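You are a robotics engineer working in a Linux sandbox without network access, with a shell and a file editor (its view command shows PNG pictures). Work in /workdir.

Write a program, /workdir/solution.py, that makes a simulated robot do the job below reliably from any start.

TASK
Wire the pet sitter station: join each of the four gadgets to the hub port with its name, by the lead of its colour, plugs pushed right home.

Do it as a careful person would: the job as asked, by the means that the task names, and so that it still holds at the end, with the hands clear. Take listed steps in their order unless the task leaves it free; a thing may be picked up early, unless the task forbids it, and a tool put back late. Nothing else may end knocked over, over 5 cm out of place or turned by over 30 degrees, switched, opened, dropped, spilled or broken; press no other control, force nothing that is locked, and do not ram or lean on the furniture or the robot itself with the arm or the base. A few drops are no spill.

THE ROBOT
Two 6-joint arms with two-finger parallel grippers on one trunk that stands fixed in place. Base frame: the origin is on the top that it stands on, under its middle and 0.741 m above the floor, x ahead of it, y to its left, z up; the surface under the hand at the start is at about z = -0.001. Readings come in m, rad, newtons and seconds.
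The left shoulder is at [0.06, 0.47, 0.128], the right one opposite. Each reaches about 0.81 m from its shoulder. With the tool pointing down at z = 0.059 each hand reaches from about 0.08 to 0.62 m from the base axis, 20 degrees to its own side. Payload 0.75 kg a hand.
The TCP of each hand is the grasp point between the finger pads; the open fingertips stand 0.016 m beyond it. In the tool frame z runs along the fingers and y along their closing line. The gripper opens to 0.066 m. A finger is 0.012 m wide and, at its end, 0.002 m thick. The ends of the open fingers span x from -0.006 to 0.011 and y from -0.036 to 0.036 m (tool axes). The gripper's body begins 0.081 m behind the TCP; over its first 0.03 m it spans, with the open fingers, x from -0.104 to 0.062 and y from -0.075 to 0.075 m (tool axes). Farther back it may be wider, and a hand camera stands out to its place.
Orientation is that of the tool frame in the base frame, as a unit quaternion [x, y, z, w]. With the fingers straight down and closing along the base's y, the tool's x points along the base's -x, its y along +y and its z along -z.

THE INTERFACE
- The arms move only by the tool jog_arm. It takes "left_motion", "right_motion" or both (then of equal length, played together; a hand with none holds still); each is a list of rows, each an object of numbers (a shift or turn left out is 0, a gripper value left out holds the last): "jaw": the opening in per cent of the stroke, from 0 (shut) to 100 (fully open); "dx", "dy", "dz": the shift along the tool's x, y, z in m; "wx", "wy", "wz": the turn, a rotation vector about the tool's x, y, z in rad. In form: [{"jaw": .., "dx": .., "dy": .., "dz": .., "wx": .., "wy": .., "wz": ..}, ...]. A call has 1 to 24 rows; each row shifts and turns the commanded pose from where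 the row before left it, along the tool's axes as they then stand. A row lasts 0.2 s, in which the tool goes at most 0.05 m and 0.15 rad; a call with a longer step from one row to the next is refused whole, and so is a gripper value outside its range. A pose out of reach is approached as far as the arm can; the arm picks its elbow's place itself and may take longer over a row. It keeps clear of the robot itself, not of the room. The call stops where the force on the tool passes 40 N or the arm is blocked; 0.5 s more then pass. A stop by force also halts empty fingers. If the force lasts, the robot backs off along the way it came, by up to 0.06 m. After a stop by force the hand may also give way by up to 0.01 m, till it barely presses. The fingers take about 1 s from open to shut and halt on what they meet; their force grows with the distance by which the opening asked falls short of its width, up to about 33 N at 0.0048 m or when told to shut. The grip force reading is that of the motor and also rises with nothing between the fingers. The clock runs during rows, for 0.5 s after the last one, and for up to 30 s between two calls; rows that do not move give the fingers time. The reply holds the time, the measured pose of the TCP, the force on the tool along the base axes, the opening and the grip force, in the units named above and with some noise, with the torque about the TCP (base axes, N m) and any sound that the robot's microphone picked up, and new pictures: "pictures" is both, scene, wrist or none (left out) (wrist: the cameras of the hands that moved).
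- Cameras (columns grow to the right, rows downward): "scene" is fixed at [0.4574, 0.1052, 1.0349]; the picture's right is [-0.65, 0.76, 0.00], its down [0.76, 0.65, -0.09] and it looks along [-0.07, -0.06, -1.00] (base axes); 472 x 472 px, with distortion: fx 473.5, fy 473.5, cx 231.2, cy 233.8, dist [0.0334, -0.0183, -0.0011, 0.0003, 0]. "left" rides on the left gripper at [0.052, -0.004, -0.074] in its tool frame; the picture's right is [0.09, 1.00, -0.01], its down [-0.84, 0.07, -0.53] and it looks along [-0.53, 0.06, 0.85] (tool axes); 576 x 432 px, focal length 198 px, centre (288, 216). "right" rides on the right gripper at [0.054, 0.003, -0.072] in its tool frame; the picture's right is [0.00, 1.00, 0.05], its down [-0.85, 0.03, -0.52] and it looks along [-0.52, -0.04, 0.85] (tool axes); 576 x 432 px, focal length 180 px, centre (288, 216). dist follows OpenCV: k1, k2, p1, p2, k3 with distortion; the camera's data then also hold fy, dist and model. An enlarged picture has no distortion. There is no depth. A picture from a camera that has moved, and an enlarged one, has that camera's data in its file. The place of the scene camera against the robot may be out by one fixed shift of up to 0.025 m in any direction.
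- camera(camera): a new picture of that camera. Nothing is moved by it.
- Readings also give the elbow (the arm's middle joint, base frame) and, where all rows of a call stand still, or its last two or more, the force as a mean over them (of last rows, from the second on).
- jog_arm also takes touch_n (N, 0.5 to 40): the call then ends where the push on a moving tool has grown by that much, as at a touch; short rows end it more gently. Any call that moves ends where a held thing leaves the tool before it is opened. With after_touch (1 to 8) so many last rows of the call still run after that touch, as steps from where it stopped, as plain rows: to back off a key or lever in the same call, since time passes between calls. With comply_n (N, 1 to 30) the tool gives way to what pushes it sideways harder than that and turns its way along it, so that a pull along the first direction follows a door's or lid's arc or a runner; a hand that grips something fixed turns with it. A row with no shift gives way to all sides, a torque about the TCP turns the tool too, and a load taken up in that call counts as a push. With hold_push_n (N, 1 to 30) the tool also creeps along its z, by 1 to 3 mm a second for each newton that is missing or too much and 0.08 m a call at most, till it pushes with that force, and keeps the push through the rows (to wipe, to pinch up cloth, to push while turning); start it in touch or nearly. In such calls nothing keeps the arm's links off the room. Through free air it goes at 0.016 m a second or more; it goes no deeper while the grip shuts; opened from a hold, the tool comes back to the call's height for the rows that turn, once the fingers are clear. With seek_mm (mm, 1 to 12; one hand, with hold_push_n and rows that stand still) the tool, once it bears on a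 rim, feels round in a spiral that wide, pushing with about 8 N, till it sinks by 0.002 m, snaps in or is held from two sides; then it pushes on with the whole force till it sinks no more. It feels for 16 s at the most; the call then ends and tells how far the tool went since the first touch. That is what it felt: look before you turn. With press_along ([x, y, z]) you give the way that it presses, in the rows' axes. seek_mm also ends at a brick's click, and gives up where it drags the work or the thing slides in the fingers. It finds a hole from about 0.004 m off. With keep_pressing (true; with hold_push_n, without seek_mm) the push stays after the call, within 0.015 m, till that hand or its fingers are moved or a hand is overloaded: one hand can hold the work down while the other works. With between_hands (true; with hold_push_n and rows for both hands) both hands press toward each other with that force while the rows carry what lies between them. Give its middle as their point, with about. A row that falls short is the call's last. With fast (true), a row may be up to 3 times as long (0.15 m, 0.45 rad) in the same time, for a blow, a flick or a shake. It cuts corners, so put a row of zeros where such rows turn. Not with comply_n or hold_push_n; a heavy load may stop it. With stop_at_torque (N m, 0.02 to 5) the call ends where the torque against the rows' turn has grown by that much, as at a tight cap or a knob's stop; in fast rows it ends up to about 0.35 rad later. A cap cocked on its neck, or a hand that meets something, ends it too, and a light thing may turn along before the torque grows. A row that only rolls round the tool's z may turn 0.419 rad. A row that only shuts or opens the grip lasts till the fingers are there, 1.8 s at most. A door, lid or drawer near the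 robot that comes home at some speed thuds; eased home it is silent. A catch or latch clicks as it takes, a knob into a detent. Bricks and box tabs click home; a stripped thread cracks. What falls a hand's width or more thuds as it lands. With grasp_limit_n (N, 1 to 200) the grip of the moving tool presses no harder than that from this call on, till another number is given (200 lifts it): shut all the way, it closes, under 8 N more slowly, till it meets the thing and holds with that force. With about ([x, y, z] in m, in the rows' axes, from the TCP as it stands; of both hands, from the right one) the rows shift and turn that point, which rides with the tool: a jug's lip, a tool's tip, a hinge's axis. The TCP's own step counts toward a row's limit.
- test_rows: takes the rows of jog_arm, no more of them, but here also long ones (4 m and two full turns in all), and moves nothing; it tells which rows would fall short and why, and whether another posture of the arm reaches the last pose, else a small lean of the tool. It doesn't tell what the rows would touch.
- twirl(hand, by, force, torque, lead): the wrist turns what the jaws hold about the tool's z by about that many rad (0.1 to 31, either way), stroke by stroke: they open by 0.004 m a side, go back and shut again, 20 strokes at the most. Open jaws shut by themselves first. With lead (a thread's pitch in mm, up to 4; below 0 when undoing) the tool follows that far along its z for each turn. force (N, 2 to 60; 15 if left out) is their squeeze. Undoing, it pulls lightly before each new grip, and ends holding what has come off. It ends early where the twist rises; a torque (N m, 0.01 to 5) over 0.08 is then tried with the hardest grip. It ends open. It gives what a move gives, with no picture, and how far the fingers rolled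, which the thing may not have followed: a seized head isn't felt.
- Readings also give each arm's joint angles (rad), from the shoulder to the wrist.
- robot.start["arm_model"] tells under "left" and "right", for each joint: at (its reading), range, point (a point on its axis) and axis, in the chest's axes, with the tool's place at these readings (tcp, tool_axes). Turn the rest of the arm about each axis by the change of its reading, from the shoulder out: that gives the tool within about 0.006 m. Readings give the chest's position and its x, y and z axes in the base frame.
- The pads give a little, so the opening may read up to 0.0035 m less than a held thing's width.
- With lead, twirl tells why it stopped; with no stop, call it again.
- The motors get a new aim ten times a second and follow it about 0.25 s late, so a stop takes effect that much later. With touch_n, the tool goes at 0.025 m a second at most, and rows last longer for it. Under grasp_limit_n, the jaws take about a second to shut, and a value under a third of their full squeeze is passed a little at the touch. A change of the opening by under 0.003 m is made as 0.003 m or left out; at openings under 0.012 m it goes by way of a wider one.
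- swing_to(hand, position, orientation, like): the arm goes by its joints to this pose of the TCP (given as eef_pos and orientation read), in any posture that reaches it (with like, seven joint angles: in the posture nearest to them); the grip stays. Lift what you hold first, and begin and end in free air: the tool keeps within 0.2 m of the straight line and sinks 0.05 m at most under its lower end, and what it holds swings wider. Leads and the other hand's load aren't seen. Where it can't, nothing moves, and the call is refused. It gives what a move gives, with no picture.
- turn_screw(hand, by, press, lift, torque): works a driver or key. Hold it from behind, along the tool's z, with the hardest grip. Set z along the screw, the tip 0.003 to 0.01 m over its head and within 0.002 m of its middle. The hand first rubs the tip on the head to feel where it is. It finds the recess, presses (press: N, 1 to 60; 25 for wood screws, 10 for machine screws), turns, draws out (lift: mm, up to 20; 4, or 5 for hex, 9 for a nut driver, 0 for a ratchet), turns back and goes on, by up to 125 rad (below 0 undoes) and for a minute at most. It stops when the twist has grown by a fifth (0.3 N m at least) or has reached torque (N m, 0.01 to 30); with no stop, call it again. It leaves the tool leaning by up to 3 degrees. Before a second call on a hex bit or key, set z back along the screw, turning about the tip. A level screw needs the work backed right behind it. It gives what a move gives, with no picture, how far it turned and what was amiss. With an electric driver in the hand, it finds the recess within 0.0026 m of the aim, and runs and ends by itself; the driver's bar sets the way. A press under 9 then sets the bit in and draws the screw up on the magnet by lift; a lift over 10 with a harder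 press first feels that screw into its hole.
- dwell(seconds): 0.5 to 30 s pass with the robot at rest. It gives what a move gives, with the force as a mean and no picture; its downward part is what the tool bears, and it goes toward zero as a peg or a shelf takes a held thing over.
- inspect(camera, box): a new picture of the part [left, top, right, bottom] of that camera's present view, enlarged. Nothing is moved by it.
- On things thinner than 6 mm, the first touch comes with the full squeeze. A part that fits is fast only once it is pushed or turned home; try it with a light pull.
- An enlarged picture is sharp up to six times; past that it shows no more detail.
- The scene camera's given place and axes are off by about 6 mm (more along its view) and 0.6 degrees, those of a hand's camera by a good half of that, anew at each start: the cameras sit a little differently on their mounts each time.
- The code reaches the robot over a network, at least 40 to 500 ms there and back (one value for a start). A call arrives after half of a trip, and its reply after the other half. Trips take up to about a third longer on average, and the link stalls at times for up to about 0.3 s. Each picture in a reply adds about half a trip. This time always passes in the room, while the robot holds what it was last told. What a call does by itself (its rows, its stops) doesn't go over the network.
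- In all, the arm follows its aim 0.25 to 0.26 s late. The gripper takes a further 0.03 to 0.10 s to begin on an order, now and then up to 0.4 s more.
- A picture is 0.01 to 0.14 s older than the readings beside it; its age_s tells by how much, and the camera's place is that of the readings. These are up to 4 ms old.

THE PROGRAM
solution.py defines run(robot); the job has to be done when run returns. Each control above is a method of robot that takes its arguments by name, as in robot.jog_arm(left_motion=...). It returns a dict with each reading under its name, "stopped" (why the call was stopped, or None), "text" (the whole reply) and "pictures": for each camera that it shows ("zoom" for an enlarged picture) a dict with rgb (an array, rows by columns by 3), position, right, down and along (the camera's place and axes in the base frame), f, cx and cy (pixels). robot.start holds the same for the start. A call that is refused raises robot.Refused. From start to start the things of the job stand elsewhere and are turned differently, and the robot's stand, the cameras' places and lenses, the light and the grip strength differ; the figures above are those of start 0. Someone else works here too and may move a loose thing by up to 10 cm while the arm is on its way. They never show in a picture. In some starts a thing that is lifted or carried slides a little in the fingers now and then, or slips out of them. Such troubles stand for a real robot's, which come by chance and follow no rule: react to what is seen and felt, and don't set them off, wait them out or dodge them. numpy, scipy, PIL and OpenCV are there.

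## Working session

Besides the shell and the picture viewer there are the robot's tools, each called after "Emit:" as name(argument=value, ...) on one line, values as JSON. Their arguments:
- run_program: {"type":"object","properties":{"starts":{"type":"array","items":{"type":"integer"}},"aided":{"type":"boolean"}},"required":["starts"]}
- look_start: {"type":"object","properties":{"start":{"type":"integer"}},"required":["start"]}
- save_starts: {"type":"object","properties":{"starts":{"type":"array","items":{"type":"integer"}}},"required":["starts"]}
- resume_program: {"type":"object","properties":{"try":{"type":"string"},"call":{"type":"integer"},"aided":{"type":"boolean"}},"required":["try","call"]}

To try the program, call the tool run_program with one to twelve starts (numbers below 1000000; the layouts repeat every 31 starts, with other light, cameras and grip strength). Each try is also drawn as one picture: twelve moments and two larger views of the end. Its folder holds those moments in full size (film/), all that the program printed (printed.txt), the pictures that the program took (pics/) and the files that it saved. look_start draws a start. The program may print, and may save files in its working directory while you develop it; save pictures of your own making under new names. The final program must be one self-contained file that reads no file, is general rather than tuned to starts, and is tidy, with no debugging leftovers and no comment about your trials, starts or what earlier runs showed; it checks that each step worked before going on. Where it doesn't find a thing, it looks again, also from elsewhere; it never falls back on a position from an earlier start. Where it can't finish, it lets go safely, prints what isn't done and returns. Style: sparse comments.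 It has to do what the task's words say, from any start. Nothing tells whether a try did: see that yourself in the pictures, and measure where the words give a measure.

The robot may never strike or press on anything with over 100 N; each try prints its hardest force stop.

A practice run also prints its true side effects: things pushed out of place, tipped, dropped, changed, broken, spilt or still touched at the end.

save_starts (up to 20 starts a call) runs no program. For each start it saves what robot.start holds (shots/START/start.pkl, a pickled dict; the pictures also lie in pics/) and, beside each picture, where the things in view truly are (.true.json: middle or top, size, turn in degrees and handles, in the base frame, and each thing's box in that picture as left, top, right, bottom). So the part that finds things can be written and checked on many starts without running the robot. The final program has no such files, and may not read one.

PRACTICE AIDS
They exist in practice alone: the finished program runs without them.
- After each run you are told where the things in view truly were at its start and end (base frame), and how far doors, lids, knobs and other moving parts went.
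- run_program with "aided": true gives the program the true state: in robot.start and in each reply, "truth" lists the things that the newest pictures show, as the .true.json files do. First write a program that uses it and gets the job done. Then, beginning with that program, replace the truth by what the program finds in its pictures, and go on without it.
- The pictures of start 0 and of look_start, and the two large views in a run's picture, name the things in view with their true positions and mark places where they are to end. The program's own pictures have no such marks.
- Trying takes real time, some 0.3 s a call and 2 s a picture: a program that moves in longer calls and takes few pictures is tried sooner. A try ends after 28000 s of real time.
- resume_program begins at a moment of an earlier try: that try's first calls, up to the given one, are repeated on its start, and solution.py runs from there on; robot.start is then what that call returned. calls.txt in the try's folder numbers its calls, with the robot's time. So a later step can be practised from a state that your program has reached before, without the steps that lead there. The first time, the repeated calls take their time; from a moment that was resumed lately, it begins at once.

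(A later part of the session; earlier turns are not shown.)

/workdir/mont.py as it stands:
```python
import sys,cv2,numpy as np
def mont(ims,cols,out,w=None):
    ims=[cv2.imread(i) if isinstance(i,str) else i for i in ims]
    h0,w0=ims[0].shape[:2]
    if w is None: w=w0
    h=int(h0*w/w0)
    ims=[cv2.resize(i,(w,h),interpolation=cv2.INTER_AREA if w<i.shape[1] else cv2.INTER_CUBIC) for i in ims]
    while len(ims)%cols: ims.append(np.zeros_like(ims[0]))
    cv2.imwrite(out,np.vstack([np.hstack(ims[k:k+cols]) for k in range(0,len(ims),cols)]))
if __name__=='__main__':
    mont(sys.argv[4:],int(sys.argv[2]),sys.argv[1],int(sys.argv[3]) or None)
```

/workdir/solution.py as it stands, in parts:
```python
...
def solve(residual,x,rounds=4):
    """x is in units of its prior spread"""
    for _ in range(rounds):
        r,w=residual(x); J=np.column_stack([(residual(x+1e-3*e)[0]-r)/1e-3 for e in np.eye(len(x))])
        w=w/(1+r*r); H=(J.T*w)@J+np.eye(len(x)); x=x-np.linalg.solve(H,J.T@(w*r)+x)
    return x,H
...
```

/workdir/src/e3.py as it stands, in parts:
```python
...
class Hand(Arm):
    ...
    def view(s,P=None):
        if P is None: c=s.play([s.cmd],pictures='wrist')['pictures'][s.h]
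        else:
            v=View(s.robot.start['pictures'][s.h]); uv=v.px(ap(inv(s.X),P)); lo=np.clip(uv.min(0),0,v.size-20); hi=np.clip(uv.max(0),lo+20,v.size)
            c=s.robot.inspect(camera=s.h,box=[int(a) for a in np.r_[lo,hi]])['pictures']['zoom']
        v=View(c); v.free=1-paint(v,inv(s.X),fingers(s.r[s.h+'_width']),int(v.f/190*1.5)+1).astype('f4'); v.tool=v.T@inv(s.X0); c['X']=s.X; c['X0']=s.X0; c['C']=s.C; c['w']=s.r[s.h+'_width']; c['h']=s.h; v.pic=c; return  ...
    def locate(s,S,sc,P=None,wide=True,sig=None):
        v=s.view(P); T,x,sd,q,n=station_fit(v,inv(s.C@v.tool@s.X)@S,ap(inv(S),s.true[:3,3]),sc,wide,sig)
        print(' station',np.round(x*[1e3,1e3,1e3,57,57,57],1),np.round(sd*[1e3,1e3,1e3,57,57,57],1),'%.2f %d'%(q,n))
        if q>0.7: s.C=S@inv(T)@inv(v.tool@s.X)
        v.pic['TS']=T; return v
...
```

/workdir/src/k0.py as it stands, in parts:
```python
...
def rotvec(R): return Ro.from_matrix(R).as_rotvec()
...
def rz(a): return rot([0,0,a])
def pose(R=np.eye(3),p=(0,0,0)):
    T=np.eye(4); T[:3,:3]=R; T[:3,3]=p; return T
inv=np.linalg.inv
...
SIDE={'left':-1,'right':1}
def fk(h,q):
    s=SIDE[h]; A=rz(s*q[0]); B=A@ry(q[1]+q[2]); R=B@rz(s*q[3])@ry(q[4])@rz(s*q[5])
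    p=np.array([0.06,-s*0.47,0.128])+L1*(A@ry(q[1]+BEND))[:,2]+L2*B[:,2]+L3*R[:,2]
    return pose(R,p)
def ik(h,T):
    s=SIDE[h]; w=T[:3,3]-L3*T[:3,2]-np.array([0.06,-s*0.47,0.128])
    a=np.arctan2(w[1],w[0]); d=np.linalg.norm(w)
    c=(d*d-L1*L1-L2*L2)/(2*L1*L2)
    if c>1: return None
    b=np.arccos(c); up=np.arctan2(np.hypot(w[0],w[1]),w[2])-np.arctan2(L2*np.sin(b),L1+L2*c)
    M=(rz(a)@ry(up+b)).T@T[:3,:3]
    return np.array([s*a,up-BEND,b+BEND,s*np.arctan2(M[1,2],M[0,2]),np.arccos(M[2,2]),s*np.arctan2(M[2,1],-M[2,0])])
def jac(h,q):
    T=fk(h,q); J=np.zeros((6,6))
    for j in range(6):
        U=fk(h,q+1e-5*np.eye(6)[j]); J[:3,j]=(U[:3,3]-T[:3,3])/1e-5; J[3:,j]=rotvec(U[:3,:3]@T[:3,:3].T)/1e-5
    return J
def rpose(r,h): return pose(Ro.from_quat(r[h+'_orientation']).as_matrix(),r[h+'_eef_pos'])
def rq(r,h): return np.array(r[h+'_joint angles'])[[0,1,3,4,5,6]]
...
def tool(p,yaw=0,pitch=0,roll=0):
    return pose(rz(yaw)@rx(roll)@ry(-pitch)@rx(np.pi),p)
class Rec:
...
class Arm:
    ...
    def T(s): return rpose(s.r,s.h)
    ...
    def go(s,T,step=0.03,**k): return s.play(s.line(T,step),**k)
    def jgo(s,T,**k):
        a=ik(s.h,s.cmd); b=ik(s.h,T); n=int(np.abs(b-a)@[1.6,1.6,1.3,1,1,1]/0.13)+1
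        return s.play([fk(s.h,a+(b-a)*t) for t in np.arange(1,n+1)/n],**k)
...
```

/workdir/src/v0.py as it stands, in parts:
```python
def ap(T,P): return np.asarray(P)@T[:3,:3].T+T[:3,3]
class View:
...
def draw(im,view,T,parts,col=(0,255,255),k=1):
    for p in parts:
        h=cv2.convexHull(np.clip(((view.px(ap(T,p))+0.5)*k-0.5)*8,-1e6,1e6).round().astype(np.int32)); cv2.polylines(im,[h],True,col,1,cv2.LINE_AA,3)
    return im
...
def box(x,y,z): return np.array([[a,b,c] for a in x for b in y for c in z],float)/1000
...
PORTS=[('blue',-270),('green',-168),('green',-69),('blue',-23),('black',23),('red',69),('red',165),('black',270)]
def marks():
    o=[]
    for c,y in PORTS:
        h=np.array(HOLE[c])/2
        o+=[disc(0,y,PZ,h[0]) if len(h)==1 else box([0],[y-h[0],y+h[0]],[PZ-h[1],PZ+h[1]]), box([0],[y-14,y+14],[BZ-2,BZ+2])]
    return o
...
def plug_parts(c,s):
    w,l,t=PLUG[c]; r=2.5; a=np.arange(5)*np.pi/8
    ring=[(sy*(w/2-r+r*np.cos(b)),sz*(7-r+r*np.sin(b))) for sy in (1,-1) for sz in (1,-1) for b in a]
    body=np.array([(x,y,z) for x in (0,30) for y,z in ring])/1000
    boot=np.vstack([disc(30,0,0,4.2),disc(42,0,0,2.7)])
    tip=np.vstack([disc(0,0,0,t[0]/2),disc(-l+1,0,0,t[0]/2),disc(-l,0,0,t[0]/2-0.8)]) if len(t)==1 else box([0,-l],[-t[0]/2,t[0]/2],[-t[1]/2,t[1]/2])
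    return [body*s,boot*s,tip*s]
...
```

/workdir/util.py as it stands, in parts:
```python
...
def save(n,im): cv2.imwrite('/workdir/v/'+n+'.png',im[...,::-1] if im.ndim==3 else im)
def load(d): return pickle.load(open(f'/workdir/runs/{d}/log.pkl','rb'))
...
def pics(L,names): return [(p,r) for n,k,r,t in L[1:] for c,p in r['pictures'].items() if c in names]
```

```bash
cd /workdir && cut -c1-220 runs/007_start10/printed.txt | head -150
```

```text
===== left red
 station [-0.8  1.8  0.4  0.2  2.4 -1.8] [1.1 3.2 2.  0.9 1.  1.2] 0.99 123
 settle 5 [-2.4  1.3 -1.4] [0.1 0.4 0.1] [-0.2, 0.1, -1.0]
 plug [-4.7 -2.5 -1.  -2.1  0.4  0. ] [0.2 0.1 0.3 0.6 1.  0.2] 0.91 209
 settle 5 [-1.  -0.4 -1.7] [-0.1  0.3  0.2] [-3.9, -0.6, -0.1]
 settle 5 [0.5 1.  0.4] [ 0.2 -0.3  0.1] [1.8, 2.0, 10.2]
 inhand [ 1.6 -0.3 -0.  -1.4 -0.4  0. ] [0.2 0.1 0.4 0.8 1.4 0.2] 0.92 213 (array([133.9, 384. ,   6. ]), 97.0, 90, [0.009, 0.022])
 grip 0.0165 33.1
 inhand [ 0.5 -0.1 -0.   0.4  0.6  0.3] [0.2 0.1 0.3 0.8 1.3 0.3] 0.87 138 (array([134.1, 391. ,   6. ]), 98.0, 90, [0.008, 0.022])
 settle 5 [-0.5 -0.  -1.2] [ 0.1  0.2 -0. ] [0.0, 0.3, -0.3]
 inhand [-0.2  0.  -0.3  0.3 -0.  -0.3] [0.2 0.1 0.3 0.8 1.2 0.3] 0.87 139 (array([ 50.1, 162.4,  39. ]), 91.0, 89, [0.041, 0.055])
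 station [-0.2 -1.4 -0.3 -1.2 -0.4  0.5] [0.6 1.3 1.7 0.5 1.5 1.5] 0.07 396
 settle 5 [-1.  -0.2  0.6] [ 0.   0.  -0.1] [3.3, -1.6, -0.1]
 station [ 0.7 -0.4 -0.6  0.3 -0.1  0.3] [1.3 0.5 1.2 0.4 0.5 0.4] 0.20 463
 settle 5 [-0.6  0.1  0.2] [0.1 0.  0. ] [1.7, -0.8, -0.7]
 station [-0.2 -0.2  0.2 -0.   0.   0. ] [0.4 0.2 0.4 0.2 0.2 0.2] 0.06 523
 settle 5 [-0.3  1.6  0.7] [ 0.3 -0.1 -0.1] [1.8, 0.3, -0.8]
 station [-1.   0.1  1.3  0.1  0.   0.1] [0.4 0.2 0.3 0.2 0.2 0.2] 0.01 507
 settle 5 [-0.1 -1.1  0.2] [-0.1  0.   0.1] [-0.4, -0.1, 0.7]
 home at [ 16.2 161.6  37.2]
  push 0 [11.7 -1.6 -0.4] [-0.2 -0.1 -0.1] [3.5, -0.9, 0.3] []
  push 1 [10.8 -1.8 -1.8] [-0.2 -0.3 -0.2] [4.8, -2.2, 1.6] []
  push 2 [10.7 -1.6 -1.7] [-0.5 -0.7 -0.2] [8.2, -4.1, -1.3] []
  push 3 [10.3 -1.8 -1.9] [-0.6 -0.9  0.1] [10.8, -4.6, -1.0] []
 inhand [ 0.  -0.   0.   0.2 -3.7 -0.1] [0.2 0.1 0.3 0.8 1.1 0.3] 0.89 131 (array([ 22. , 160.9,  41. ]), 91.0, 85, [0.041, 0.059])
  push 4 [ 9.7 -1.9 -1.9] [-0.9 -1.3  0.3] [13.6, -6.6, -3.2] []
  push 5 [ 6.4 -1.5 -1.9] [-1.  -1.5  0.2] [12.8, -6.3, -2.3] []
  push 6 [ 5.4 -1.3 -1.9] [-0.8 -1.6  0.5] [15.0, -6.7, -2.7] []
  push 7 [-0.6 -1.  -2.2] [-0.5 -1.4  0.2] [9.2, -3.4, -0.5] []
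 inhand [ 0.   0.   0.   0.2 -3.9 -0.1] [0.2 0.1 0.3 0.8 1.1 0.3] 0.89 131 (array([ 12.1, 162.1,  41. ]), 91.0, 84, [0.041, 0.059])
  push 8 [-0.6 -0.8 -2.2] [-0.7 -1.6  0.5] [14.6, -6.1, -3.3] []
  push 9 [-6.5 -0.8 -2.4] [-0.4 -1.2  0.2] [11.5, -4.1, -0.7] []
  push 10 [-6.6 -0.6 -2.4] [-0.6 -1.5  0.4] [13.9, -6.2, -2.7] []
  push 11 [-13.4   0.1  -2.6] [-0.4 -1.1  0.1] [9.2, -3.4, -1.0] []
 inhand [ 0.  -0.   0.   0.2 -3.8  0. ] [0.2 0.1 0.3 0.8 1.1 0.3] 0.89 135 (array([ -0.9, 163.3,  41. ]), 91.0, 84, [0.041, 0.059])
  push 12 [-13.4   0.2  -2.6] [-0.5 -1.4  0.3] [11.8, -4.6, -1.9] []
  push 13 [-13.6   0.3  -2.7] [-0.6 -1.6  0.6] [14.3, -5.4, -2.7] []
  push 14 [-21.7   0.3  -3.1] [-0.3 -1.1  0.1] [10.4, -3.9, -0.2] []
  push 15 [-21.8   0.4  -3.2] [-0.3 -1.4  0.4] [13.7, -4.8, -3.1] []
 inhand [ 0.  -0.   0.   0.1 -3.8  0. ] [0.2 0.1 0.3 0.8 1.1 0.3] 0.89 135 (array([ -9.9, 164.4,  41. ]), 92.0, 84, [0.041, 0.059])
 inhand [ 0.  -0.   0.   0.1 -3.8  0. ] [0.2 0.1 0.3 0.8 1.1 0.3] 0.89 135 (array([ -9.9, 164.4,  41. ]), 92.0, 84, [0.041, 0.059])
 inhand [ 3.1  2.1 -0.9  1.  -2.2  4.4] [0.1 0.1 0.2 0.8 1.  0.2] 0.89 215 (array([ -9.9, 165.4,  40. ]), 96.0, 86, [0.04, 0.058])
(array([ -9.9, 165.4,  40. ]), 96.0, 86, [0.04, 0.058])
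===== right green
 station [-3.8 -7.5 -0.3  0.2 -0.8  3.5] [1.6 3.8 2.4 1.1 1.2 1.5] 0.80 113
 settle 5 [-2.2  2.6  1. ] [-0.8 -0.8 -1.9] [4.5, 3.0, -1.4]
 plug [ 0.2 -1.  -4.2 -0.4  0.5  2.8] [0.2 0.1 0.4 0.8 1.1 0.2] 0.91 192
 settle 5 [-5.6  4.1  9.1] [-0.4 -1.8 -3.8] [1.8, 1.5, 0.4]
 settle 5 [-9.   1.   7.5] [ 0.1 -2.6 -3.5] [1.1, 0.4, 1.0]
 inhand [ 8.8 -3.2 -6.6  0.9  1.3  3. ] [0.2 0.1 0.3 1.  1.9 0.3] 0.79 190 (array([  93.6, -267.4,    6. ]), 122.0, 90, [0.009, 0.022])
 grip 0.0124 33.5
 inhand [-0.2  3.2 -0.1 -0.8  2.4 -1.7] [0.2 0.1 0.3 1.  2.  0.4] 0.88 134 (array([  91.6, -265.4,    6. ]), 118.0, 90, [0.009, 0.022])
STOP stopped in row 9 (right hand): the force on the tool passed its limit at 44 N (the readings are from after the stop); the commanded pose is now the measured one
 settle 5 [ 1.3 -0.7 -3.6] [-0.7 -0.5 -0.2] [0.5, 0.5, -0.9]
 inhand [-0.3  0.1 -0.6 -0.1  2.7 -0.8] [0.2 0.1 0.3 1.  2.2 0.5] 0.89 133 (array([  49.3, -169.6,   37. ]), 88.0, 90, [0.039, 0.054])
 station [-1.3  3.6  1.1 -0.7  0.2 -1. ] [4.3 1.7 3.9 1.1 1.6 1.2] 0.37 261
 settle 5 [-2.7  2.   2. ] [0.3 0.1 0.4] [2.7, 3.8, -1.4]
 station [-1.  -0.1 -0.4  0.   0.3  0. ] [1.  0.4 0.7 0.6 0.5 0.6] 0.06 318
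 settle 5 [0.8 1.4 1.6] [ 0.4 -0.3 -0.1] [0.3, -0.8, -0.6]
 station [-0.2 -0.1  0.1 -0.   0.   0. ] [0.4 0.3 0.4 0.2 0.2 0.2] 0.00 328
 settle 5 [-0.5 -0.3 -2.5] [-0.1 -0.  -0.3] [1.3, 0.6, -1.3]
 station [ 1.5  0.2 -1.1 -0.1 -0.1 -0.1] [0.4 0.4 0.5 0.2 0.2 0.2] 0.24 300
 settle 5 [-0.6  0.3  3.1] [ 0.1 -0.   0. ] [2.2, 2.2, -0.4]
 home at [  13.7 -164.6   37.2]
  push 0 [15.7 -0.1  2.5] [-0.  -0.  -0.1] [3.1, 2.1, 0.1] []
  push 1 [13.3  0.3  0.2] [-0.1  0.1 -0.2] [1.8, 2.6, -0.7] []
  push 2 [10.8  1.6 -0.7] [-0.1  0.1 -0.2] [2.4, 3.3, -0.4] []
  push 3 [ 8.3  1.4 -3.1] [-0.  -0.  -0.3] [2.9, 3.5, -0.3] []
 inhand [ 0.1 -0.   0.1  0.1  1.2 -0.3] [0.2 0.1 0.3 1.  2.3 0.4] 0.91 136 (array([  11.3, -170. ,   38. ]), 88.0, 89, [0.039, 0.055])
  push 4 [ 6.1  1.9 -3.9] [-0.  -0.  -0.3] [3.7, 3.6, -1.3] []
  push 5 [ 3.2  2.6 -4.3] [-0.  -0.  -0.3] [3.2, 4.2, -1.1] []
  push 6 [ 0.5  3.7 -4.4] [ 0.1 -0.  -0.3] [4.4, 3.2, -0.8] []
  push 7 [ 1.1  3.8 -4.2] [ 0.4 -0.5 -0.7] [6.8, 5.4, -0.8] []
 inhand [ 0.1 -0.   0.1  0.1  1.3 -0.2] [0.2 0.1 0.3 1.  2.3 0.4] 0.90 136 (array([   4.3, -167.9,   37. ]), 88.0, 88, [0.038, 0.054])
  push 8 [ 0.8  3.4 -4.1] [ 0.5 -0.6 -0.9] [7.1, 5.0, 0.0] []
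  push 9 [-0.5  3.8 -2.8] [ 0.5 -0.8 -1. ] [7.4, 4.2, 1.8] []
  push 10 [-0.4  3.7 -2.6] [ 0.6 -1.  -1.1] [7.5, 2.9, 1.5] []
  push 11 [-3.3  3.2 -2.7] [ 0.6 -1.1 -1.1] [7.4, 3.1, 2.8] []
 inhand [ 0.1 -0.   0.1  0.2  1.4 -0.2] [0.2 0.1 0.3 1.  2.4 0.5] 0.90 135 (array([  -0.7, -168.8,   39. ]), 87.0, 88, [0.039, 0.056])
  push 12 [-5.   3.6 -3.4] [ 0.5 -1.1 -1.3] [6.9, 3.3, 2.0] []
  push 13 [-9.1  4.9 -4.4] [ 0.5 -0.9 -1.3] [5.9, 1.3, 2.3] []
  push 14 [-14.8   6.9  -5.9] [ 0.4 -0.7 -1. ] [6.3, 1.9, 1.6] []
  push 15 [-17.6   8.6  -6.1] [ 0.4 -0.7 -0.9] [5.1, 2.6, 2.6] []
 inhand [ 0.1 -0.   0.2  0.2  1.3 -0.1] [0.2 0.1 0.3 1.  2.4 0.5] 0.90 135 (array([ -15.7, -164.5,   35. ]), 87.0, 88, [0.036, 0.052])
 inhand [ 0.1 -0.   0.2  0.2  1.2 -0.1] [0.2 0.1 0.3 1.  2.3 0.4] 0.90 135 (array([ -16.6, -163.5,   35. ]), 87.0, 88, [0.036, 0.052])
 inhand [ 7.  -2.4 -1.3 -0.1  0.4 -0.2] [0.4 0.1 0.6 1.5 3.4 0.5] 0.34 166 (array([ -10.7, -166.6,    6. ]), 88.0, 90, [0.009, 0.022])
(array([ -10.7, -166.6,    6. ]), 89.0, 90, [0.009, 0.022])
===== left black
 station [-20.1  -8.    1.3   0.1   5.1  -0.9] [5.4 4.1 2.8 1.5 2.  1.9] 0.82 73
 settle 2 [ 0.4 -1.3 -0.1] [ 0.2 -0.1  0. ] [-3.6, 2.4, 0.0]
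 plug [ 0.9  9.3  0.1 -0.  -0.   3.4] [1.9 1.1 2.9 1.1 1.1 3. ] 0.01 204
 settle 5 [1.2 0.3 1. ] [ 0.  -0.2  0.1] [1.5, -0.1, -0.4]
 settle 5 [ 0.7 -2.7 -0.1] [-0.3 -0.4 -0.1] [-0.9, 0.0, 0.5]
 inhand [ 0.5  0.7 -0.8  0.   0.1  0.4] [1.7 0.5 2.2 1.7 4.4 1.5] 0.00 193 (array([95.3,  1.6,  6. ]), 78.0, 90, [0.009, 0.022])
 grip 0.0 23.8
 inhand [-3.9  0.4  3.6 -0.1  1.4  0.3] [1.6 0.7 1.7 1.7 4.2 1.6] 0.03 65 (array([95.3,  1.6,  6. ]), 78.0, 90, [0.009, 0.022])
 settle 5 [ 0.7 -3.1  3.7] [-0.7 -0.5 -0.4] [-0.4, 0.5, 0.1]
 inhand [-1.  -0.   1.1 -0.   0.4 -0. ] [2.2 0.9 2.  1.7 4.5 1.7] 0.07 63 (array([95.3,  1.6,  6. ]), 78.0, 90, [0.009, 0.022])
 station [-0.8  0.   0.6  0.   0.1  0. ] [4.6 2.  3.9 1.6 1.6 1.6] 0.04 63
 settle 5 [-1.4  1.1  1.2] [ 0.3 -0.  -0.1] [-1.5, 1.2, -1.0]
 station [ 0.4 -0.7  0.1  0.  -0.1  0. ] [1.6 0.5 1.2 0.6 0.6 0.6] 0.10 91
 settle 5 [-0.7 -0.9 -0.4] [-0.3 -0.   0.1] [2.1, -2.7, -0.4]
 station [ 0.3 -0.  -0.3  0.  -0.   0. ] [0.4 0.6 0.4 0.2 0.2 0.2] 0.02 52
 settle 5 [-0.8  0.6  0.5] [ 0.2 -0.1 -0.1] [-1.0, 1.4, -0.9]
 station [ 0.2  0.5 -0.2  0.  -0.  -0. ] [0.4 0.1 0.4 0.2 0.2 0.2] 0.18 66
 settle 5 [-1.7  1.1 -1.2] [ 0.3  0.2 -0. ] [-1.0, 0.5, 0.2]
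 home at [15.7 22.5 37.2]
  push 0 [10.9  1.3 -1.1] [0.3 0.2 0. ] [-1.0, 0.4, 0.4] []
  push 1 [10.3  3.  -4.2] [0.5 0.4 0. ] [2.4, -3.2, 0.9] []
  push 2 [ 8.7  3.7 -6.1] [0.7 0.5 0.1] [1.5, -3.4, -0.1] []
  push 3 [  5.7   5.  -10. ] [1.1 0.8 0.2] [4.0, -3.8, -0.4] []
 inhand [-0.3  0.   0.3  0.   0.1  0. ] [2.2 0.9 2.  1.7 4.5 1.7] 0.02 60 (array([95.3,  1.6,  6. ]), 78.0, 90, [0.009, 0.022])
  push 4 [ 2.3  4.6 -9.7] [1.  0.6 0.2] [2.5, -4.4, -1.1] []
  push 5 [ -0.1   4.7 -10.3] [1.  0.5 0. ] [3.0, -3.5, 0.4] []
  push 6 [ -3.9   4.3 -10.8] [1.1 0.5 0. ] [3.5, -3.6, -0.4] []
  push 7 [ -7.1   3.8 -11. ] [1.1 0.5 0. ] [3.3, -3.8, -0.8] []
 inhand [-1.   0.4  0.9  0.1  0.4  0.3] [1.3 0.4 2.4 1.7 4.5 1.5] 0.09 55 (array([95.3,  1.6,  6. ]), 78.0, 90, [0.009, 0.022])
  push 8 [ -8.9   3.8 -12.1] [1.1 0.5 0.2] [3.3, -3.2, 0.8] []
  push 9 [ -9.5   3.7 -11.8] [0.9 0.5 0.5] [5.7, -4.5, -1.4] []
  push 10 [ -9.6   4.1 -11.4] [0.8 0.3 0.8] [6.3, -4.6, -1.8] []
  push 11 [-10.3   5.1 -10.7] [ 0.5 -0.2  1.1] [8.9, -5.3, -0.8] []
 inhand [0.7 0.2 0.5 0.1 0.3 0.3] [1.  0.5 1.9 1.6 4.2 1.4] 0.14 65 (array([95.3,  1.6,  6. ]), 78.0, 90, [0.009, 0.022])
  push 12 [-11.1   6.   -9.7] [ 0.3 -0.2  1.3] [7.8, -6.1, -0.5] []
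  push 13 [-11.8   6.5  -9.1] [ 0.3 -0.3  1.6] [9.2, -6.0, 0.6] []
  push 14 [-13.7   6.3  -8.2] [ 0.1 -0.5  1.7] [8.9, -4.2, 1.2] []
  push 15 [-16.4   6.3  -6.9] [-0.  -0.6  1.8] [9.1, -4.5, 2.3] []
 inhand [-1.9  0.2  2.8 -0.2  1.3 -0.2] [1.  0.7 1.4 1.7 3.9 1.6] 0.25 39 (array([95.3,  1.6,  6. ]), 78.0, 90, [0.009, 0.022])
 inhand [-1.9  0.2  2.8 -0.2  1.2 -0.2] [1.  0.7 1.4 1.7 3.9 1.6] 0.25 39 (array([95.3,  1.6,  6. ]), 78.0, 90, [0.009, 0.022])
 inhand [ 3.3 -1.8  0.8  0.1  1.   0.9] [1.1 0.3 1.3 1.6 3.7 0.9] 0.10 196 (array([95.3,  1.6,  6. ]), 78.0, 90, [0.009, 0.022])
(array([95.3,  1.6,  6. ]), 78.0, 90, [0.009, 0.022])
```

```bash
cd /workdir && cat > a4.py <<'EOF'
from util import *
exec(open('src/v0.py').read())
L=load('007_start10'); sc=0.623/0.636
Z=pics(L,['zoom']); ims=[]
for k in (1,3,4,7,8,20):
    c,r=Z[k]; v=View(c); im=(255*(c['rgb']/255)**0.7).astype('u1')
    if 'TS' in c: draw(im,v,c['TS'],[m*sc for m in marks()])
    if 'TP' in c: draw(im,v,c['TP'],plug_parts(c['col'],sc))
    ims.append(im[...,::-1]); print(c['f'],im.shape)
mont(ims,3,'v/m.png',640)
for i,(n,k,r,t) in enumerate(L):
    if r['stopped']: print(i,r['time'],r['right_eef_pos'],r['right_wrist_force'],r['right_torque'],r['right_joint angles'], L[i-1][2]['right_joint angles'], L[i-1][2]['right_eef_pos'])
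EOF
python3 a4.py
```

```text
607.1 (432, 576, 3)
607.1 (432, 576, 3)
841.9 (432, 576, 3)
1101.7 (432, 576, 3)
607.1 (432, 576, 3)
1326.3 (432, 576, 3)
130 129.4 [0.3064, -0.1726, 0.076] [-0.3, -0.3, -0.6] [-0.06, 0.02, -0.08] [0.955, 0.11, 0.0, 1.981, -0.187, 0.894, -1.833] [0.852, 1.049, 0.0, 0.293, -0.25, 1.887, -2.204] [0.4664, -0.0774, 0.1003]
```

View /workdir/v/m.png

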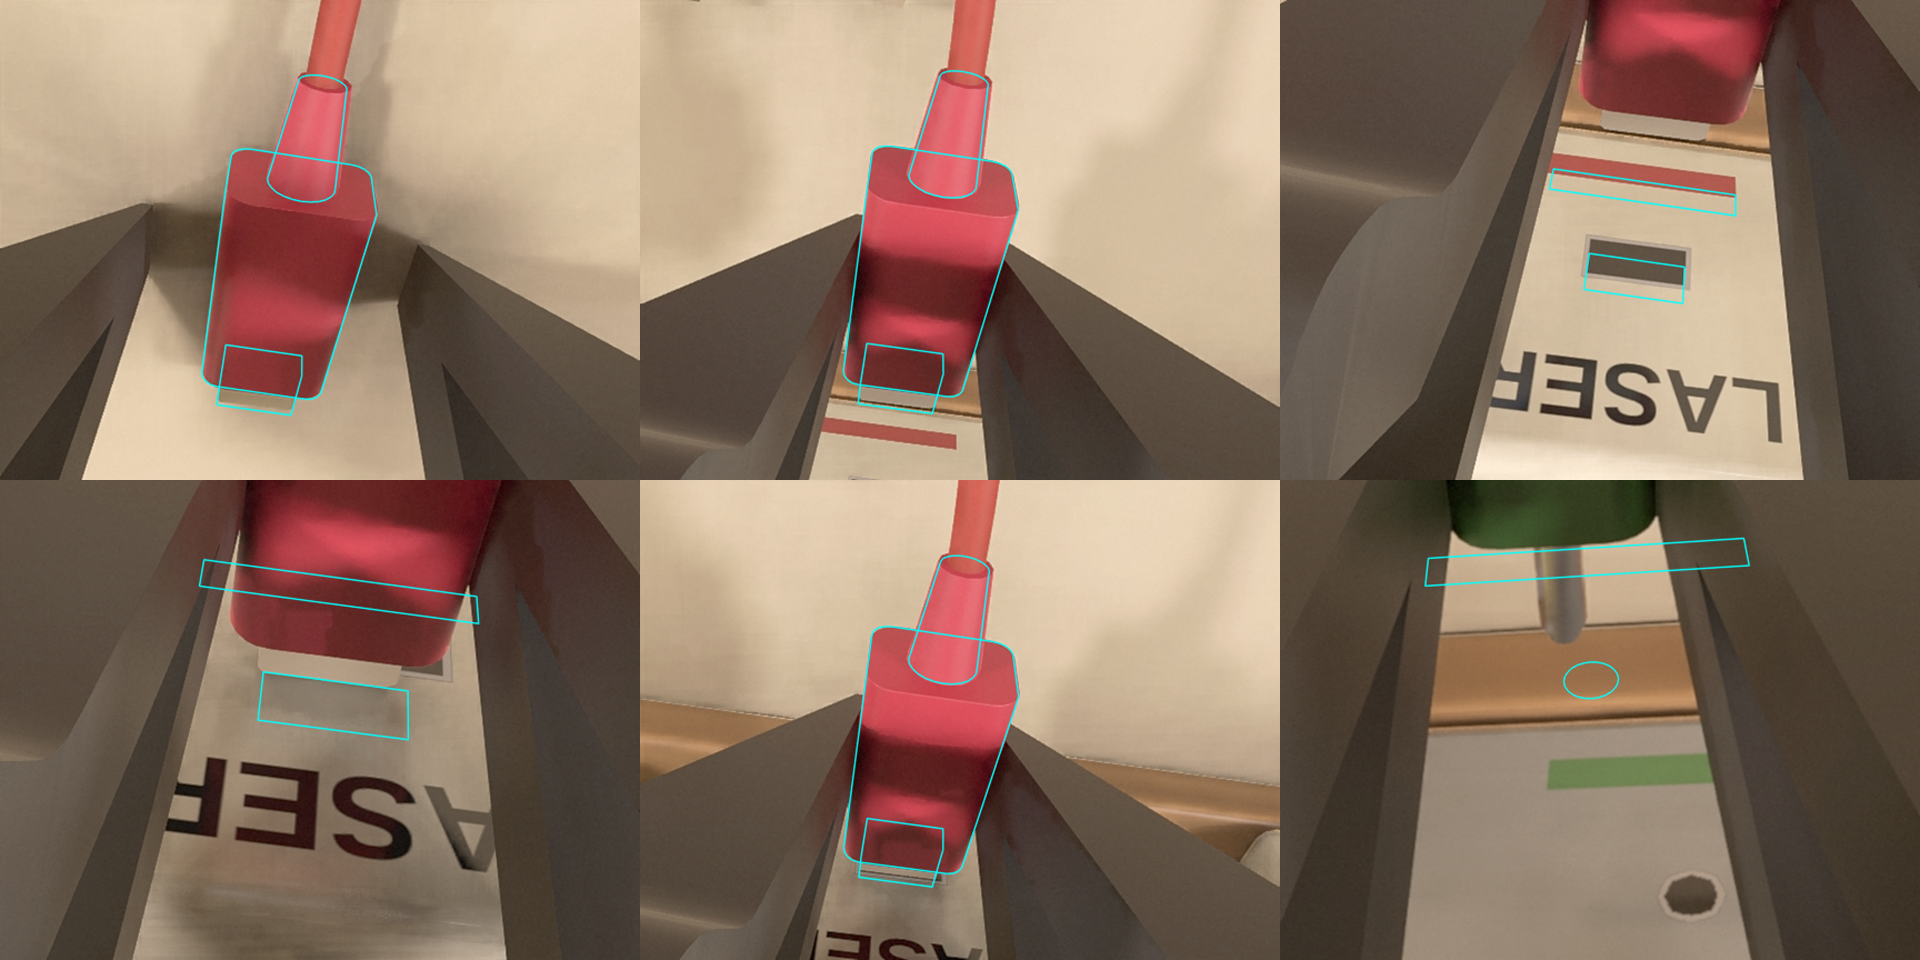

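```bash
cd /workdir && python3 -c "
from util import *
L=load('007_start10')
for i in range(100,131):
    n,k,r,t=L[i]
    if n=='jog_arm': print(i,r['right_eef_pos'],r['right_joint angles'][-1],np.round(t[1][:3,3],3),[l for l in r['text'].split('\n') if not l.split(':')[0].startswith(('left_','right_','chest','time'))])
print(set(l for n,k,r,t in L if n=='jog_arm' for l in r['text'].split('\n') if not l.split(':')[0].startswith(('left_','right_','chest','time'))))
" | cut -c1-330 | tail -18
cat > src/e4.py <<'EOF'
def qest(r,h):
    q=rq(r,h); T=rpose(r,h); F=fk(h,q); J=jac(h,q); W=1/np.array([1e-4]*3+[1.5e-3]*3)
    e=np.r_[T[:3,3]-F[:3,3],rotvec(T[:3,:3]@F[:3,:3].T)]
    A=J*W[:,None]; return q+np.linalg.solve(A.T@A+np.eye(6)/1e-6,A.T@(e*W))
def run(robot):
    robot=Rec(robot); rng=np.random.default_rng(0)
    try:
        for h in ('left','right'):
            a=Arm(robot,h); s=SIDE[h]
            a.jgo(tool([0.42,-s*0.12,0.2]))
            q=ik(h,a.cmd)
            for st,n in ((0.002,25),(0.005,12)):
                for sg in (1,-1):
                    for i in range(n):
                        q=q+sg*st*np.array([1,-1,1,1,1,1]); a.go(fk(h,q))
            a.jgo(tool([0.35,-s*0.3,0.25]))
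    finally: robot.save()
EOF
cat src/k0.py src/e4.py > solution.py
```

```text
112 [0.422, -0.2014, 0.0573] -3.058 [ 0.436 -0.239  0.043] ['right hand out of reach, approached as far as the arm can: row 1 (row 1: joint 6 at its end (1 is at the shoulder); short by 0.014 m and 0.087 rad)', "right joints allow a turn about the tool's z of: [6.109, 0.0]"]
113 [0.4217, -0.2013, 0.0572] -3.058 [ 0.438 -0.243  0.028] ['right hand out of reach, approached as far as the arm can: row 1 (row 1: joint 6 at its end (1 is at the shoulder); short by 0.014 m and 0.07 rad)', "right joints allow a turn about the tool's z of: [6.109, 0.0]"]
114 [0.4208, -0.2006, 0.0556] -3.058 [ 0.44  -0.247  0.013] ['right hand out of reach, approached as far as the arm can: row 1 (row 1: joint 6 at its end (1 is at the shoulder); short by 0.014 m and 0.07 rad)', "right joints allow a turn about the tool's z of: [6.109, 0.0]"]
115 [0.4198, -0.2016, 0.053] -3.058 [ 0.443 -0.252  0.   ] ['right hand out of reach, approached as far as the arm can: row 1 (row 1: joint 6 at its end (1 is at the shoulder); short by 0.014 m and 0.07 rad)', "right joints allow a turn about the tool's z of: [6.109, 0.0]"]
116 [0.4192, -0.2011, 0.0525] -3.058 [ 0.447 -0.257 -0.01 ] ['right hand out of reach, approached as far as the arm can: row 1 (row 1: joint 6 at its end (1 is at the shoulder); short by 0.011 m and 0.07 rad)', "right joints allow a turn about the tool's z of: [6.109, 0.0]"]
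117 [0.4193, -0.2009, 0.0514] -3.058 [ 0.451 -0.262 -0.02 ] ['right hand out of reach, approached as far as the arm can: row 1 (row 1: joint 6 at its end (1 is at the shoulder); short by 0.011 m and 0.07 rad)', "right joints allow a turn about the tool's z of: [6.109, 0.0]"]
118 [0.4194, -0.2009, 0.0421] -3.058 [ 0.451 -0.262 -0.037] ["right joints allow a turn about the tool's z of: [6.109, 0.0]"]
119 [0.4196, -0.2011, 0.0408] -3.058 [ 0.453 -0.268 -0.057] ['right hand out of reach, approached as far as the arm can: row 1 (row 1: joint 6 at its end (1 is at the shoulder); short by 0.021 m and 0.07 rad)', "right joints allow a turn about the tool's z of: [6.109, 0.0]"]
120 [0.4196, -0.201, 0.0386] -3.058 [ 0.455 -0.275 -0.076] ['right hand out of reach, approached as far as the arm can: row 1 (row 1: joint 6 at its end (1 is at the shoulder); short by 0.018 m and 0.07 rad)', "right joints allow a turn about the tool's z of: [6.109, 0.0]"]
121 [0.4187, -0.2016, 0.0366] -3.058 [ 0.456 -0.281 -0.093] ['right hand out of reach, approached as far as the arm can: row 1 (row 1: joint 6 at its end (1 is at the shoulder); short by 0.016 m and 0.07 rad)', "right joints allow a turn about the tool's z of: [6.109, 0.0]"]
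122 [0.4176, -0.2023, 0.0343] -3.058 [ 0.458 -0.287 -0.108] ['right hand out of reach, approached as far as the arm can: row 1 (row 1: joint 6 at its end (1 is at the shoulder); short by 0.015 m and 0.07 rad)', "right joints allow a turn about the tool's z of: [6.109, 0.0]"]
123 [0.4165, -0.2033, 0.0308] -3.058 [ 0.461 -0.292 -0.122] ['right hand out of reach, approached as far as the arm can: row 1 (row 1: joint 6 at its end (1 is at the shoulder); short by 0.014 m and 0.07 rad)', "right joints allow a turn about the tool's z of: [6.109, 0.0]"]
124 [0.4162, -0.2039, 0.0298] -3.058 [ 0.465 -0.296 -0.132] ['right hand out of reach, approached as far as the arm can: row 1 (row 1: joint 6 at its end (1 is at the shoulder); short by 0.011 m and 0.07 rad)', "right joints allow a turn about the tool's z of: [6.109, 0.0]"]
126 [0.4161, -0.2042, 0.029] -3.058 [ 0.465 -0.296 -0.132] ["right joints allow a turn about the tool's z of: [6.109, 0.0]"]
128 [0.409, -0.1899, 0.0536] -3.037 [ 0.465 -0.296 -0.092] ["right joints allow a turn about the tool's z of: [5.934, 0.0]"]
129 [0.4664, -0.0774, 0.1003] -2.204 [ 0.375 -0.105  0.066] ['right hand out of reach, approached as far as the arm can: row 7 (row 7: the arm is stretched; short by 0.004 m and 0.017 rad)', "right joints allow a turn about the tool's z of: [5.236, -0.873]"]
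130 [0.3064, -0.1726, 0.076] -1.833 [ 0.201 -0.26  -0.001] ["right joints allow a turn about the tool's z of: [4.887, -1.222]", 'stops so far: 1, the hardest at 44 N', 'stopped in row 9 (right hand): the force on the tool passed its limit at 44 N (the readings are from after the stop); the commanded pose is now the measured one'
{'right hand out of reach, approached as far as the arm can: row 1 (row 1: joint 6 at its end (1 is at the shoulder); short by 0.021 m and 0.07 rad)', 'right hand out of reach, approached as far as the arm can: row 1 (row 1: joint 6 at its end (1 is at the shoulder); short by 0.007 m and 0.035 rad)', 'right hand out of reach, ap
```

Emit:
run_program(starts=[10,4], aided=true)

```text
start 10: the program ran to its end; ended at 144 s after 154 calls; force stops 0; side effects: none; picture: runs/008_start10/film.png
truly, at the start (base frame, m): green lead middle [0.542, -0.204, 0.011]; green plug middle [0.467, -0.296, 0.015], turned 94.0 degrees; green plug middle [0.423, -0.197, 0.015], turned 121.0 degrees; black lead middle [0.508, -0.005, 0.011]; black plug middle [0.386, -0.051, 0.015], turned 95.0 degrees; black plug middle [0.421, 0.072, 0.015], turned 77.0 degrees; blue lead middle [0.532, 0.205, 0.011]; blue plug middle [0.438, 0.129, 0.015], turned 132.0 degrees; blue plug middle [0.421, 0.244, 0.015], turned 87.0 degrees; red lead middle [0.53, 0.378, 0.011]; red plug middle [0.409, 0.276, 0.015], turned 124.0 degrees; red plug middle [0.452, 0.455, 0.015], turned 97.0 degrees; pet sitter station middle [0.281, 0.068, 0.066], turned 91.0 degrees; wiring board middle [0.401, 0.07, 0.004], turned 91.0 degrees
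truly, at the end (base frame, m): green lead middle [0.542, -0.204, 0.011]; green plug middle [0.467, -0.296, 0.015], turned 94.0 degrees; green plug middle [0.423, -0.197, 0.015], turned 121.0 degrees; black lead middle [0.508, -0.005, 0.011]; black plug middle [0.386, -0.051, 0.015], turned 95.0 degrees; black plug middle [0.421, 0.072, 0.015], turned 77.0 degrees; blue lead middle [0.532, 0.205, 0.011]; blue plug middle [0.438, 0.129, 0.015], turned 132.0 degrees; blue plug middle [0.421, 0.244, 0.015], turned 87.0 degrees; red lead middle [0.53, 0.378, 0.011]; red plug middle [0.409, 0.276, 0.015], turned 124.0 degrees; red plug middle [0.452, 0.455, 0.015], turned 97.0 degrees; pet sitter station middle [0.281, 0.068, 0.066], turned 91.0 degrees; wiring board middle [0.401, 0.07, 0.004], turned 91.0 degrees

start 4: the program ran to its end; ended at 141 s after 154 calls; force stops 0; side effects: none; picture: runs/008_start4/film.png
truly, at the start (base frame, m): green lead middle [0.462, -0.282, 0.005]; green plug middle [0.311, -0.303, 0.009], turned 109.0 degrees; green plug middle [0.417, -0.211, 0.009], turned 75.0 degrees; black lead middle [0.478, -0.045, 0.005]; black plug middle [0.404, -0.136, 0.009], turned 92.0 degrees; black plug middle [0.364, -0.02, 0.009], turned 133.0 degrees; blue lead middle [0.496, 0.15, 0.005]; blue plug middle [0.39, 0.087, 0.009], turned 126.0 degrees; blue plug middle [0.422, 0.146, 0.009], turned 146.0 degrees; red lead middle [0.511, 0.322, 0.005]; red plug middle [0.377, 0.233, 0.009], turned 114.0 degrees; red plug middle [0.452, 0.429, 0.009], turned 79.0 degrees; pet sitter station middle [0.262, 0.049, 0.058], turned 84.0 degrees; wiring board middle [0.381, 0.037, -0.003], turned 84.0 degrees
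truly, at the end (base frame, m): green lead middle [0.462, -0.282, 0.005]; green plug middle [0.311, -0.303, 0.009], turned 109.0 degrees; green plug middle [0.417, -0.211, 0.009], turned 75.0 degrees; black lead middle [0.478, -0.045, 0.005]; black plug middle [0.404, -0.136, 0.009], turned 92.0 degrees; black plug middle [0.364, -0.02, 0.009], turned 133.0 degrees; blue lead middle [0.496, 0.15, 0.005]; blue plug middle [0.39, 0.087, 0.009], turned 126.0 degrees; blue plug middle [0.422, 0.146, 0.009], turned 146.0 degrees; red lead middle [0.511, 0.322, 0.005]; red plug middle [0.377, 0.233, 0.009], turned 114.0 degrees; red plug middle [0.452, 0.429, 0.009], turned 79.0 degrees; pet sitter station middle [0.262, 0.049, 0.058], turned 84.0 degrees; wiring board middle [0.381, 0.037, -0.003], turned 84.0 degrees
```

```bash
cd /workdir && cat >> util.py <<'EOF'
def plot(series,w=300,h=220,title=''):
    im=np.full((h,w,3),255,'u1'); X=np.concatenate([s[0] for s in series]); Y=np.concatenate([s[1] for s in series])
    x0,x1,y0,y1=X.min(),X.max(),Y.min(),Y.max()
    for (x,y),c in zip(series,[(255,0,0),(0,0,255),(0,150,0),(0,0,0),(200,0,200),(0,160,200)]*9):
        p=np.c_[10+(np.array(x)-x0)/(x1-x0+1e-9)*(w-20),h-15-(np.array(y)-y0)/(y1-y0+1e-9)*(h-35)].round().astype('i4')
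        cv2.polylines(im,[p],False,c,1,cv2.LINE_AA)
        for q in p: cv2.circle(im,tuple(map(int,q)),2,c,-1)
    cv2.putText(im,'%s x[%.3g,%.3g] y[%.3g,%.3g]'%(title,x0,x1,y0,y1),(2,12),0,0.4,(0,0,0)); return im
EOF
python3 -c "
from util import *
exec(open('src/e4.py').read())
ims=[]
for d in ('008_start10','008_start4'):
  L=load(d)
  for h in SIDE:
    E=[(ik(h,t[1]),qest(r,h)) for n,k,r,t in L[1:] if t[0]==h and len(k[h+'_motion'])==1]
    c=np.array([e[0] for e in E]); q=np.array([e[1] for e in E])
    for j in range(6): ims.append(plot([((c[a:b,j]-c[0,j])*1e3,(c[a:b,j]-q[a:b,j])*1e3) for a,b in ((0,50),(49,74))],title='j%d'%j))
mont(ims,6,'v/m.png')
"
```

```text
(no output)
```

View /workdir/v/m.png

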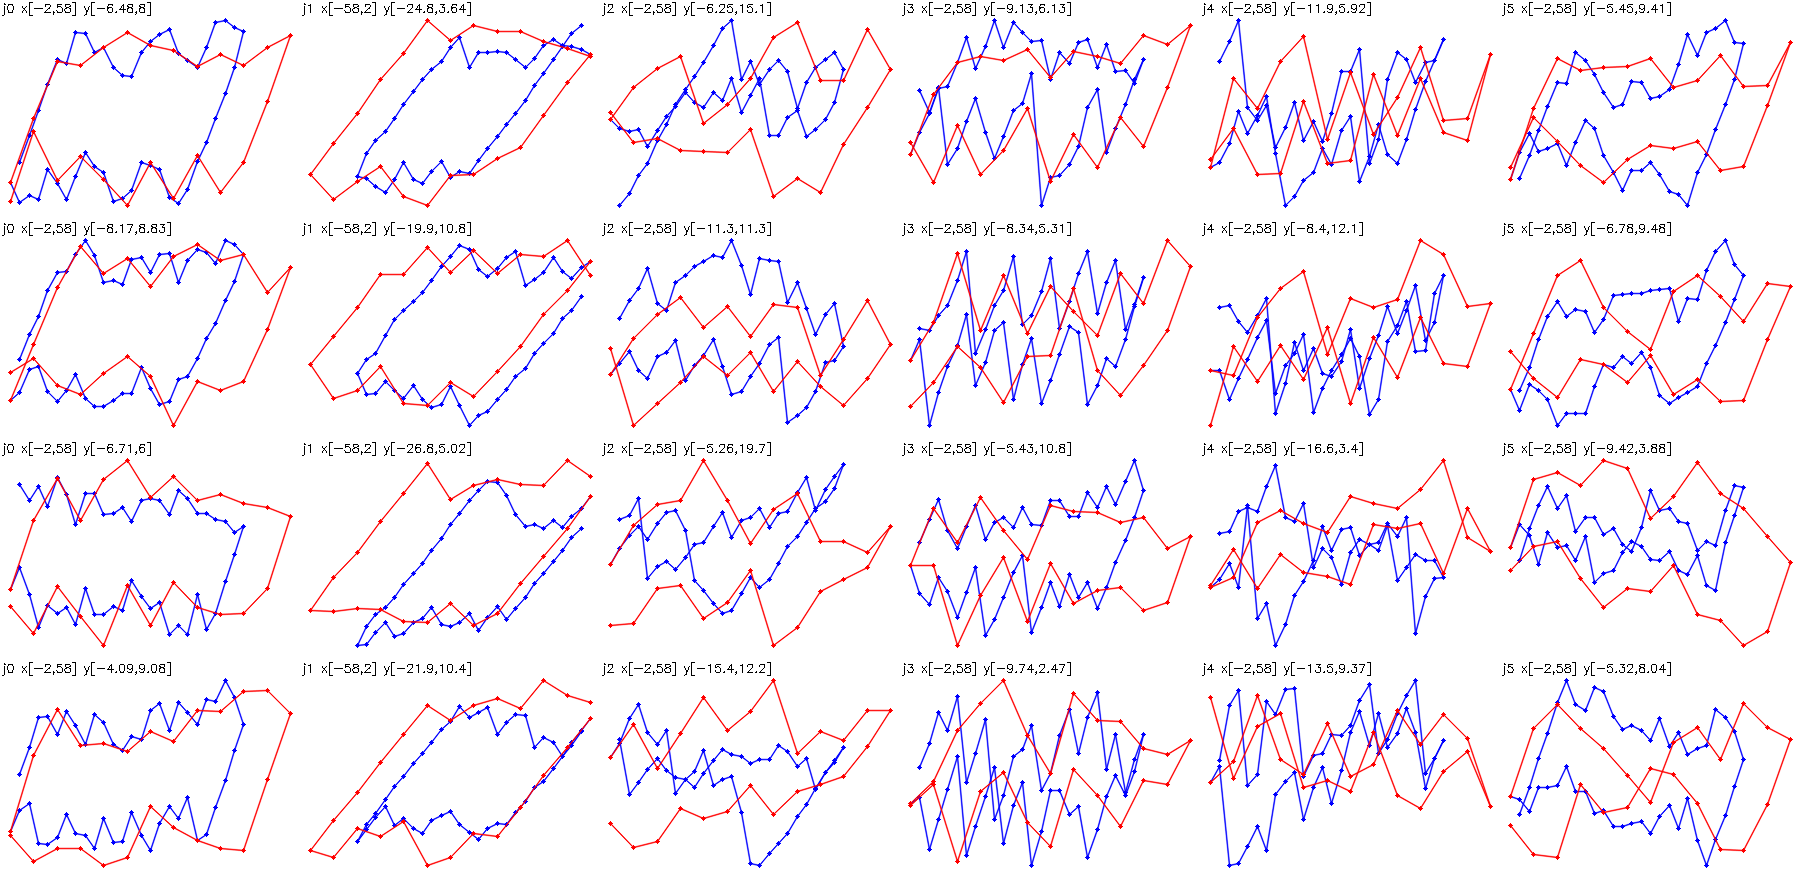

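```bash
cd /workdir && python3 - <<'EOF'
s=open('src/e3.py').read()
s=s[:s.index('def run(robot)')]
open('src/e3b.py','w').write(s)
open('src/e5.py','w').write('''
def run(robot):
    robot=Rec(robot)
    try:
        st=[t for t in robot.start['truth'] if t['name'].startswith('pet')][0]; sc=st['size'][0]/0.636
        S=pose(rz(np.radians(st['yaw']-90)),st['centre'][:2]+[st['foot_top_z'][0]])@pose(p=[0.0447*sc,0,0])
        H={h:Hand(robot,h) for h in SIDE}
        for h,a in H.items(): a.jgo(fk(h,np.array([0.3,-0.3,1.6,0,1.8,-2.2])))
        for h,a in H.items():
            s=SIDE[h]
            a.jgo(S@tool([0.1,-s*0.21,0.2])); a.go(S@tool([0.1,-s*0.21,0.07])); a.locate(S,sc)
            for c,y in (PORTS[::-1][:6] if h=='left' else PORTS[:6]):
                for x,z,pit in ((0.05,0.05,-25),(0.075,0.06,0)):
                    a.go(inv(a.C)@S@tool([x,y/1000*sc,z],0,np.radians(pit))); a.locate(S,sc)
                    v=a.view(ap(inv(a.true)@S,box([0],[y-27,y+27],[-2,70])*sc)); v.pic['port']=(c,y); v.pic['TS']=inv(a.C@v.tool@a.X)@S
            a.go(pose(p=[0,0,0.15])@a.cmd); a.jgo(fk(h,np.array([0.3,-0.3,1.6,0,1.8,-2.2])))
    finally: robot.save()
''')
EOF
cat src/k0.py src/v0.py src/e3b.py src/e5.py > solution.py
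```

```text
(no output)
```

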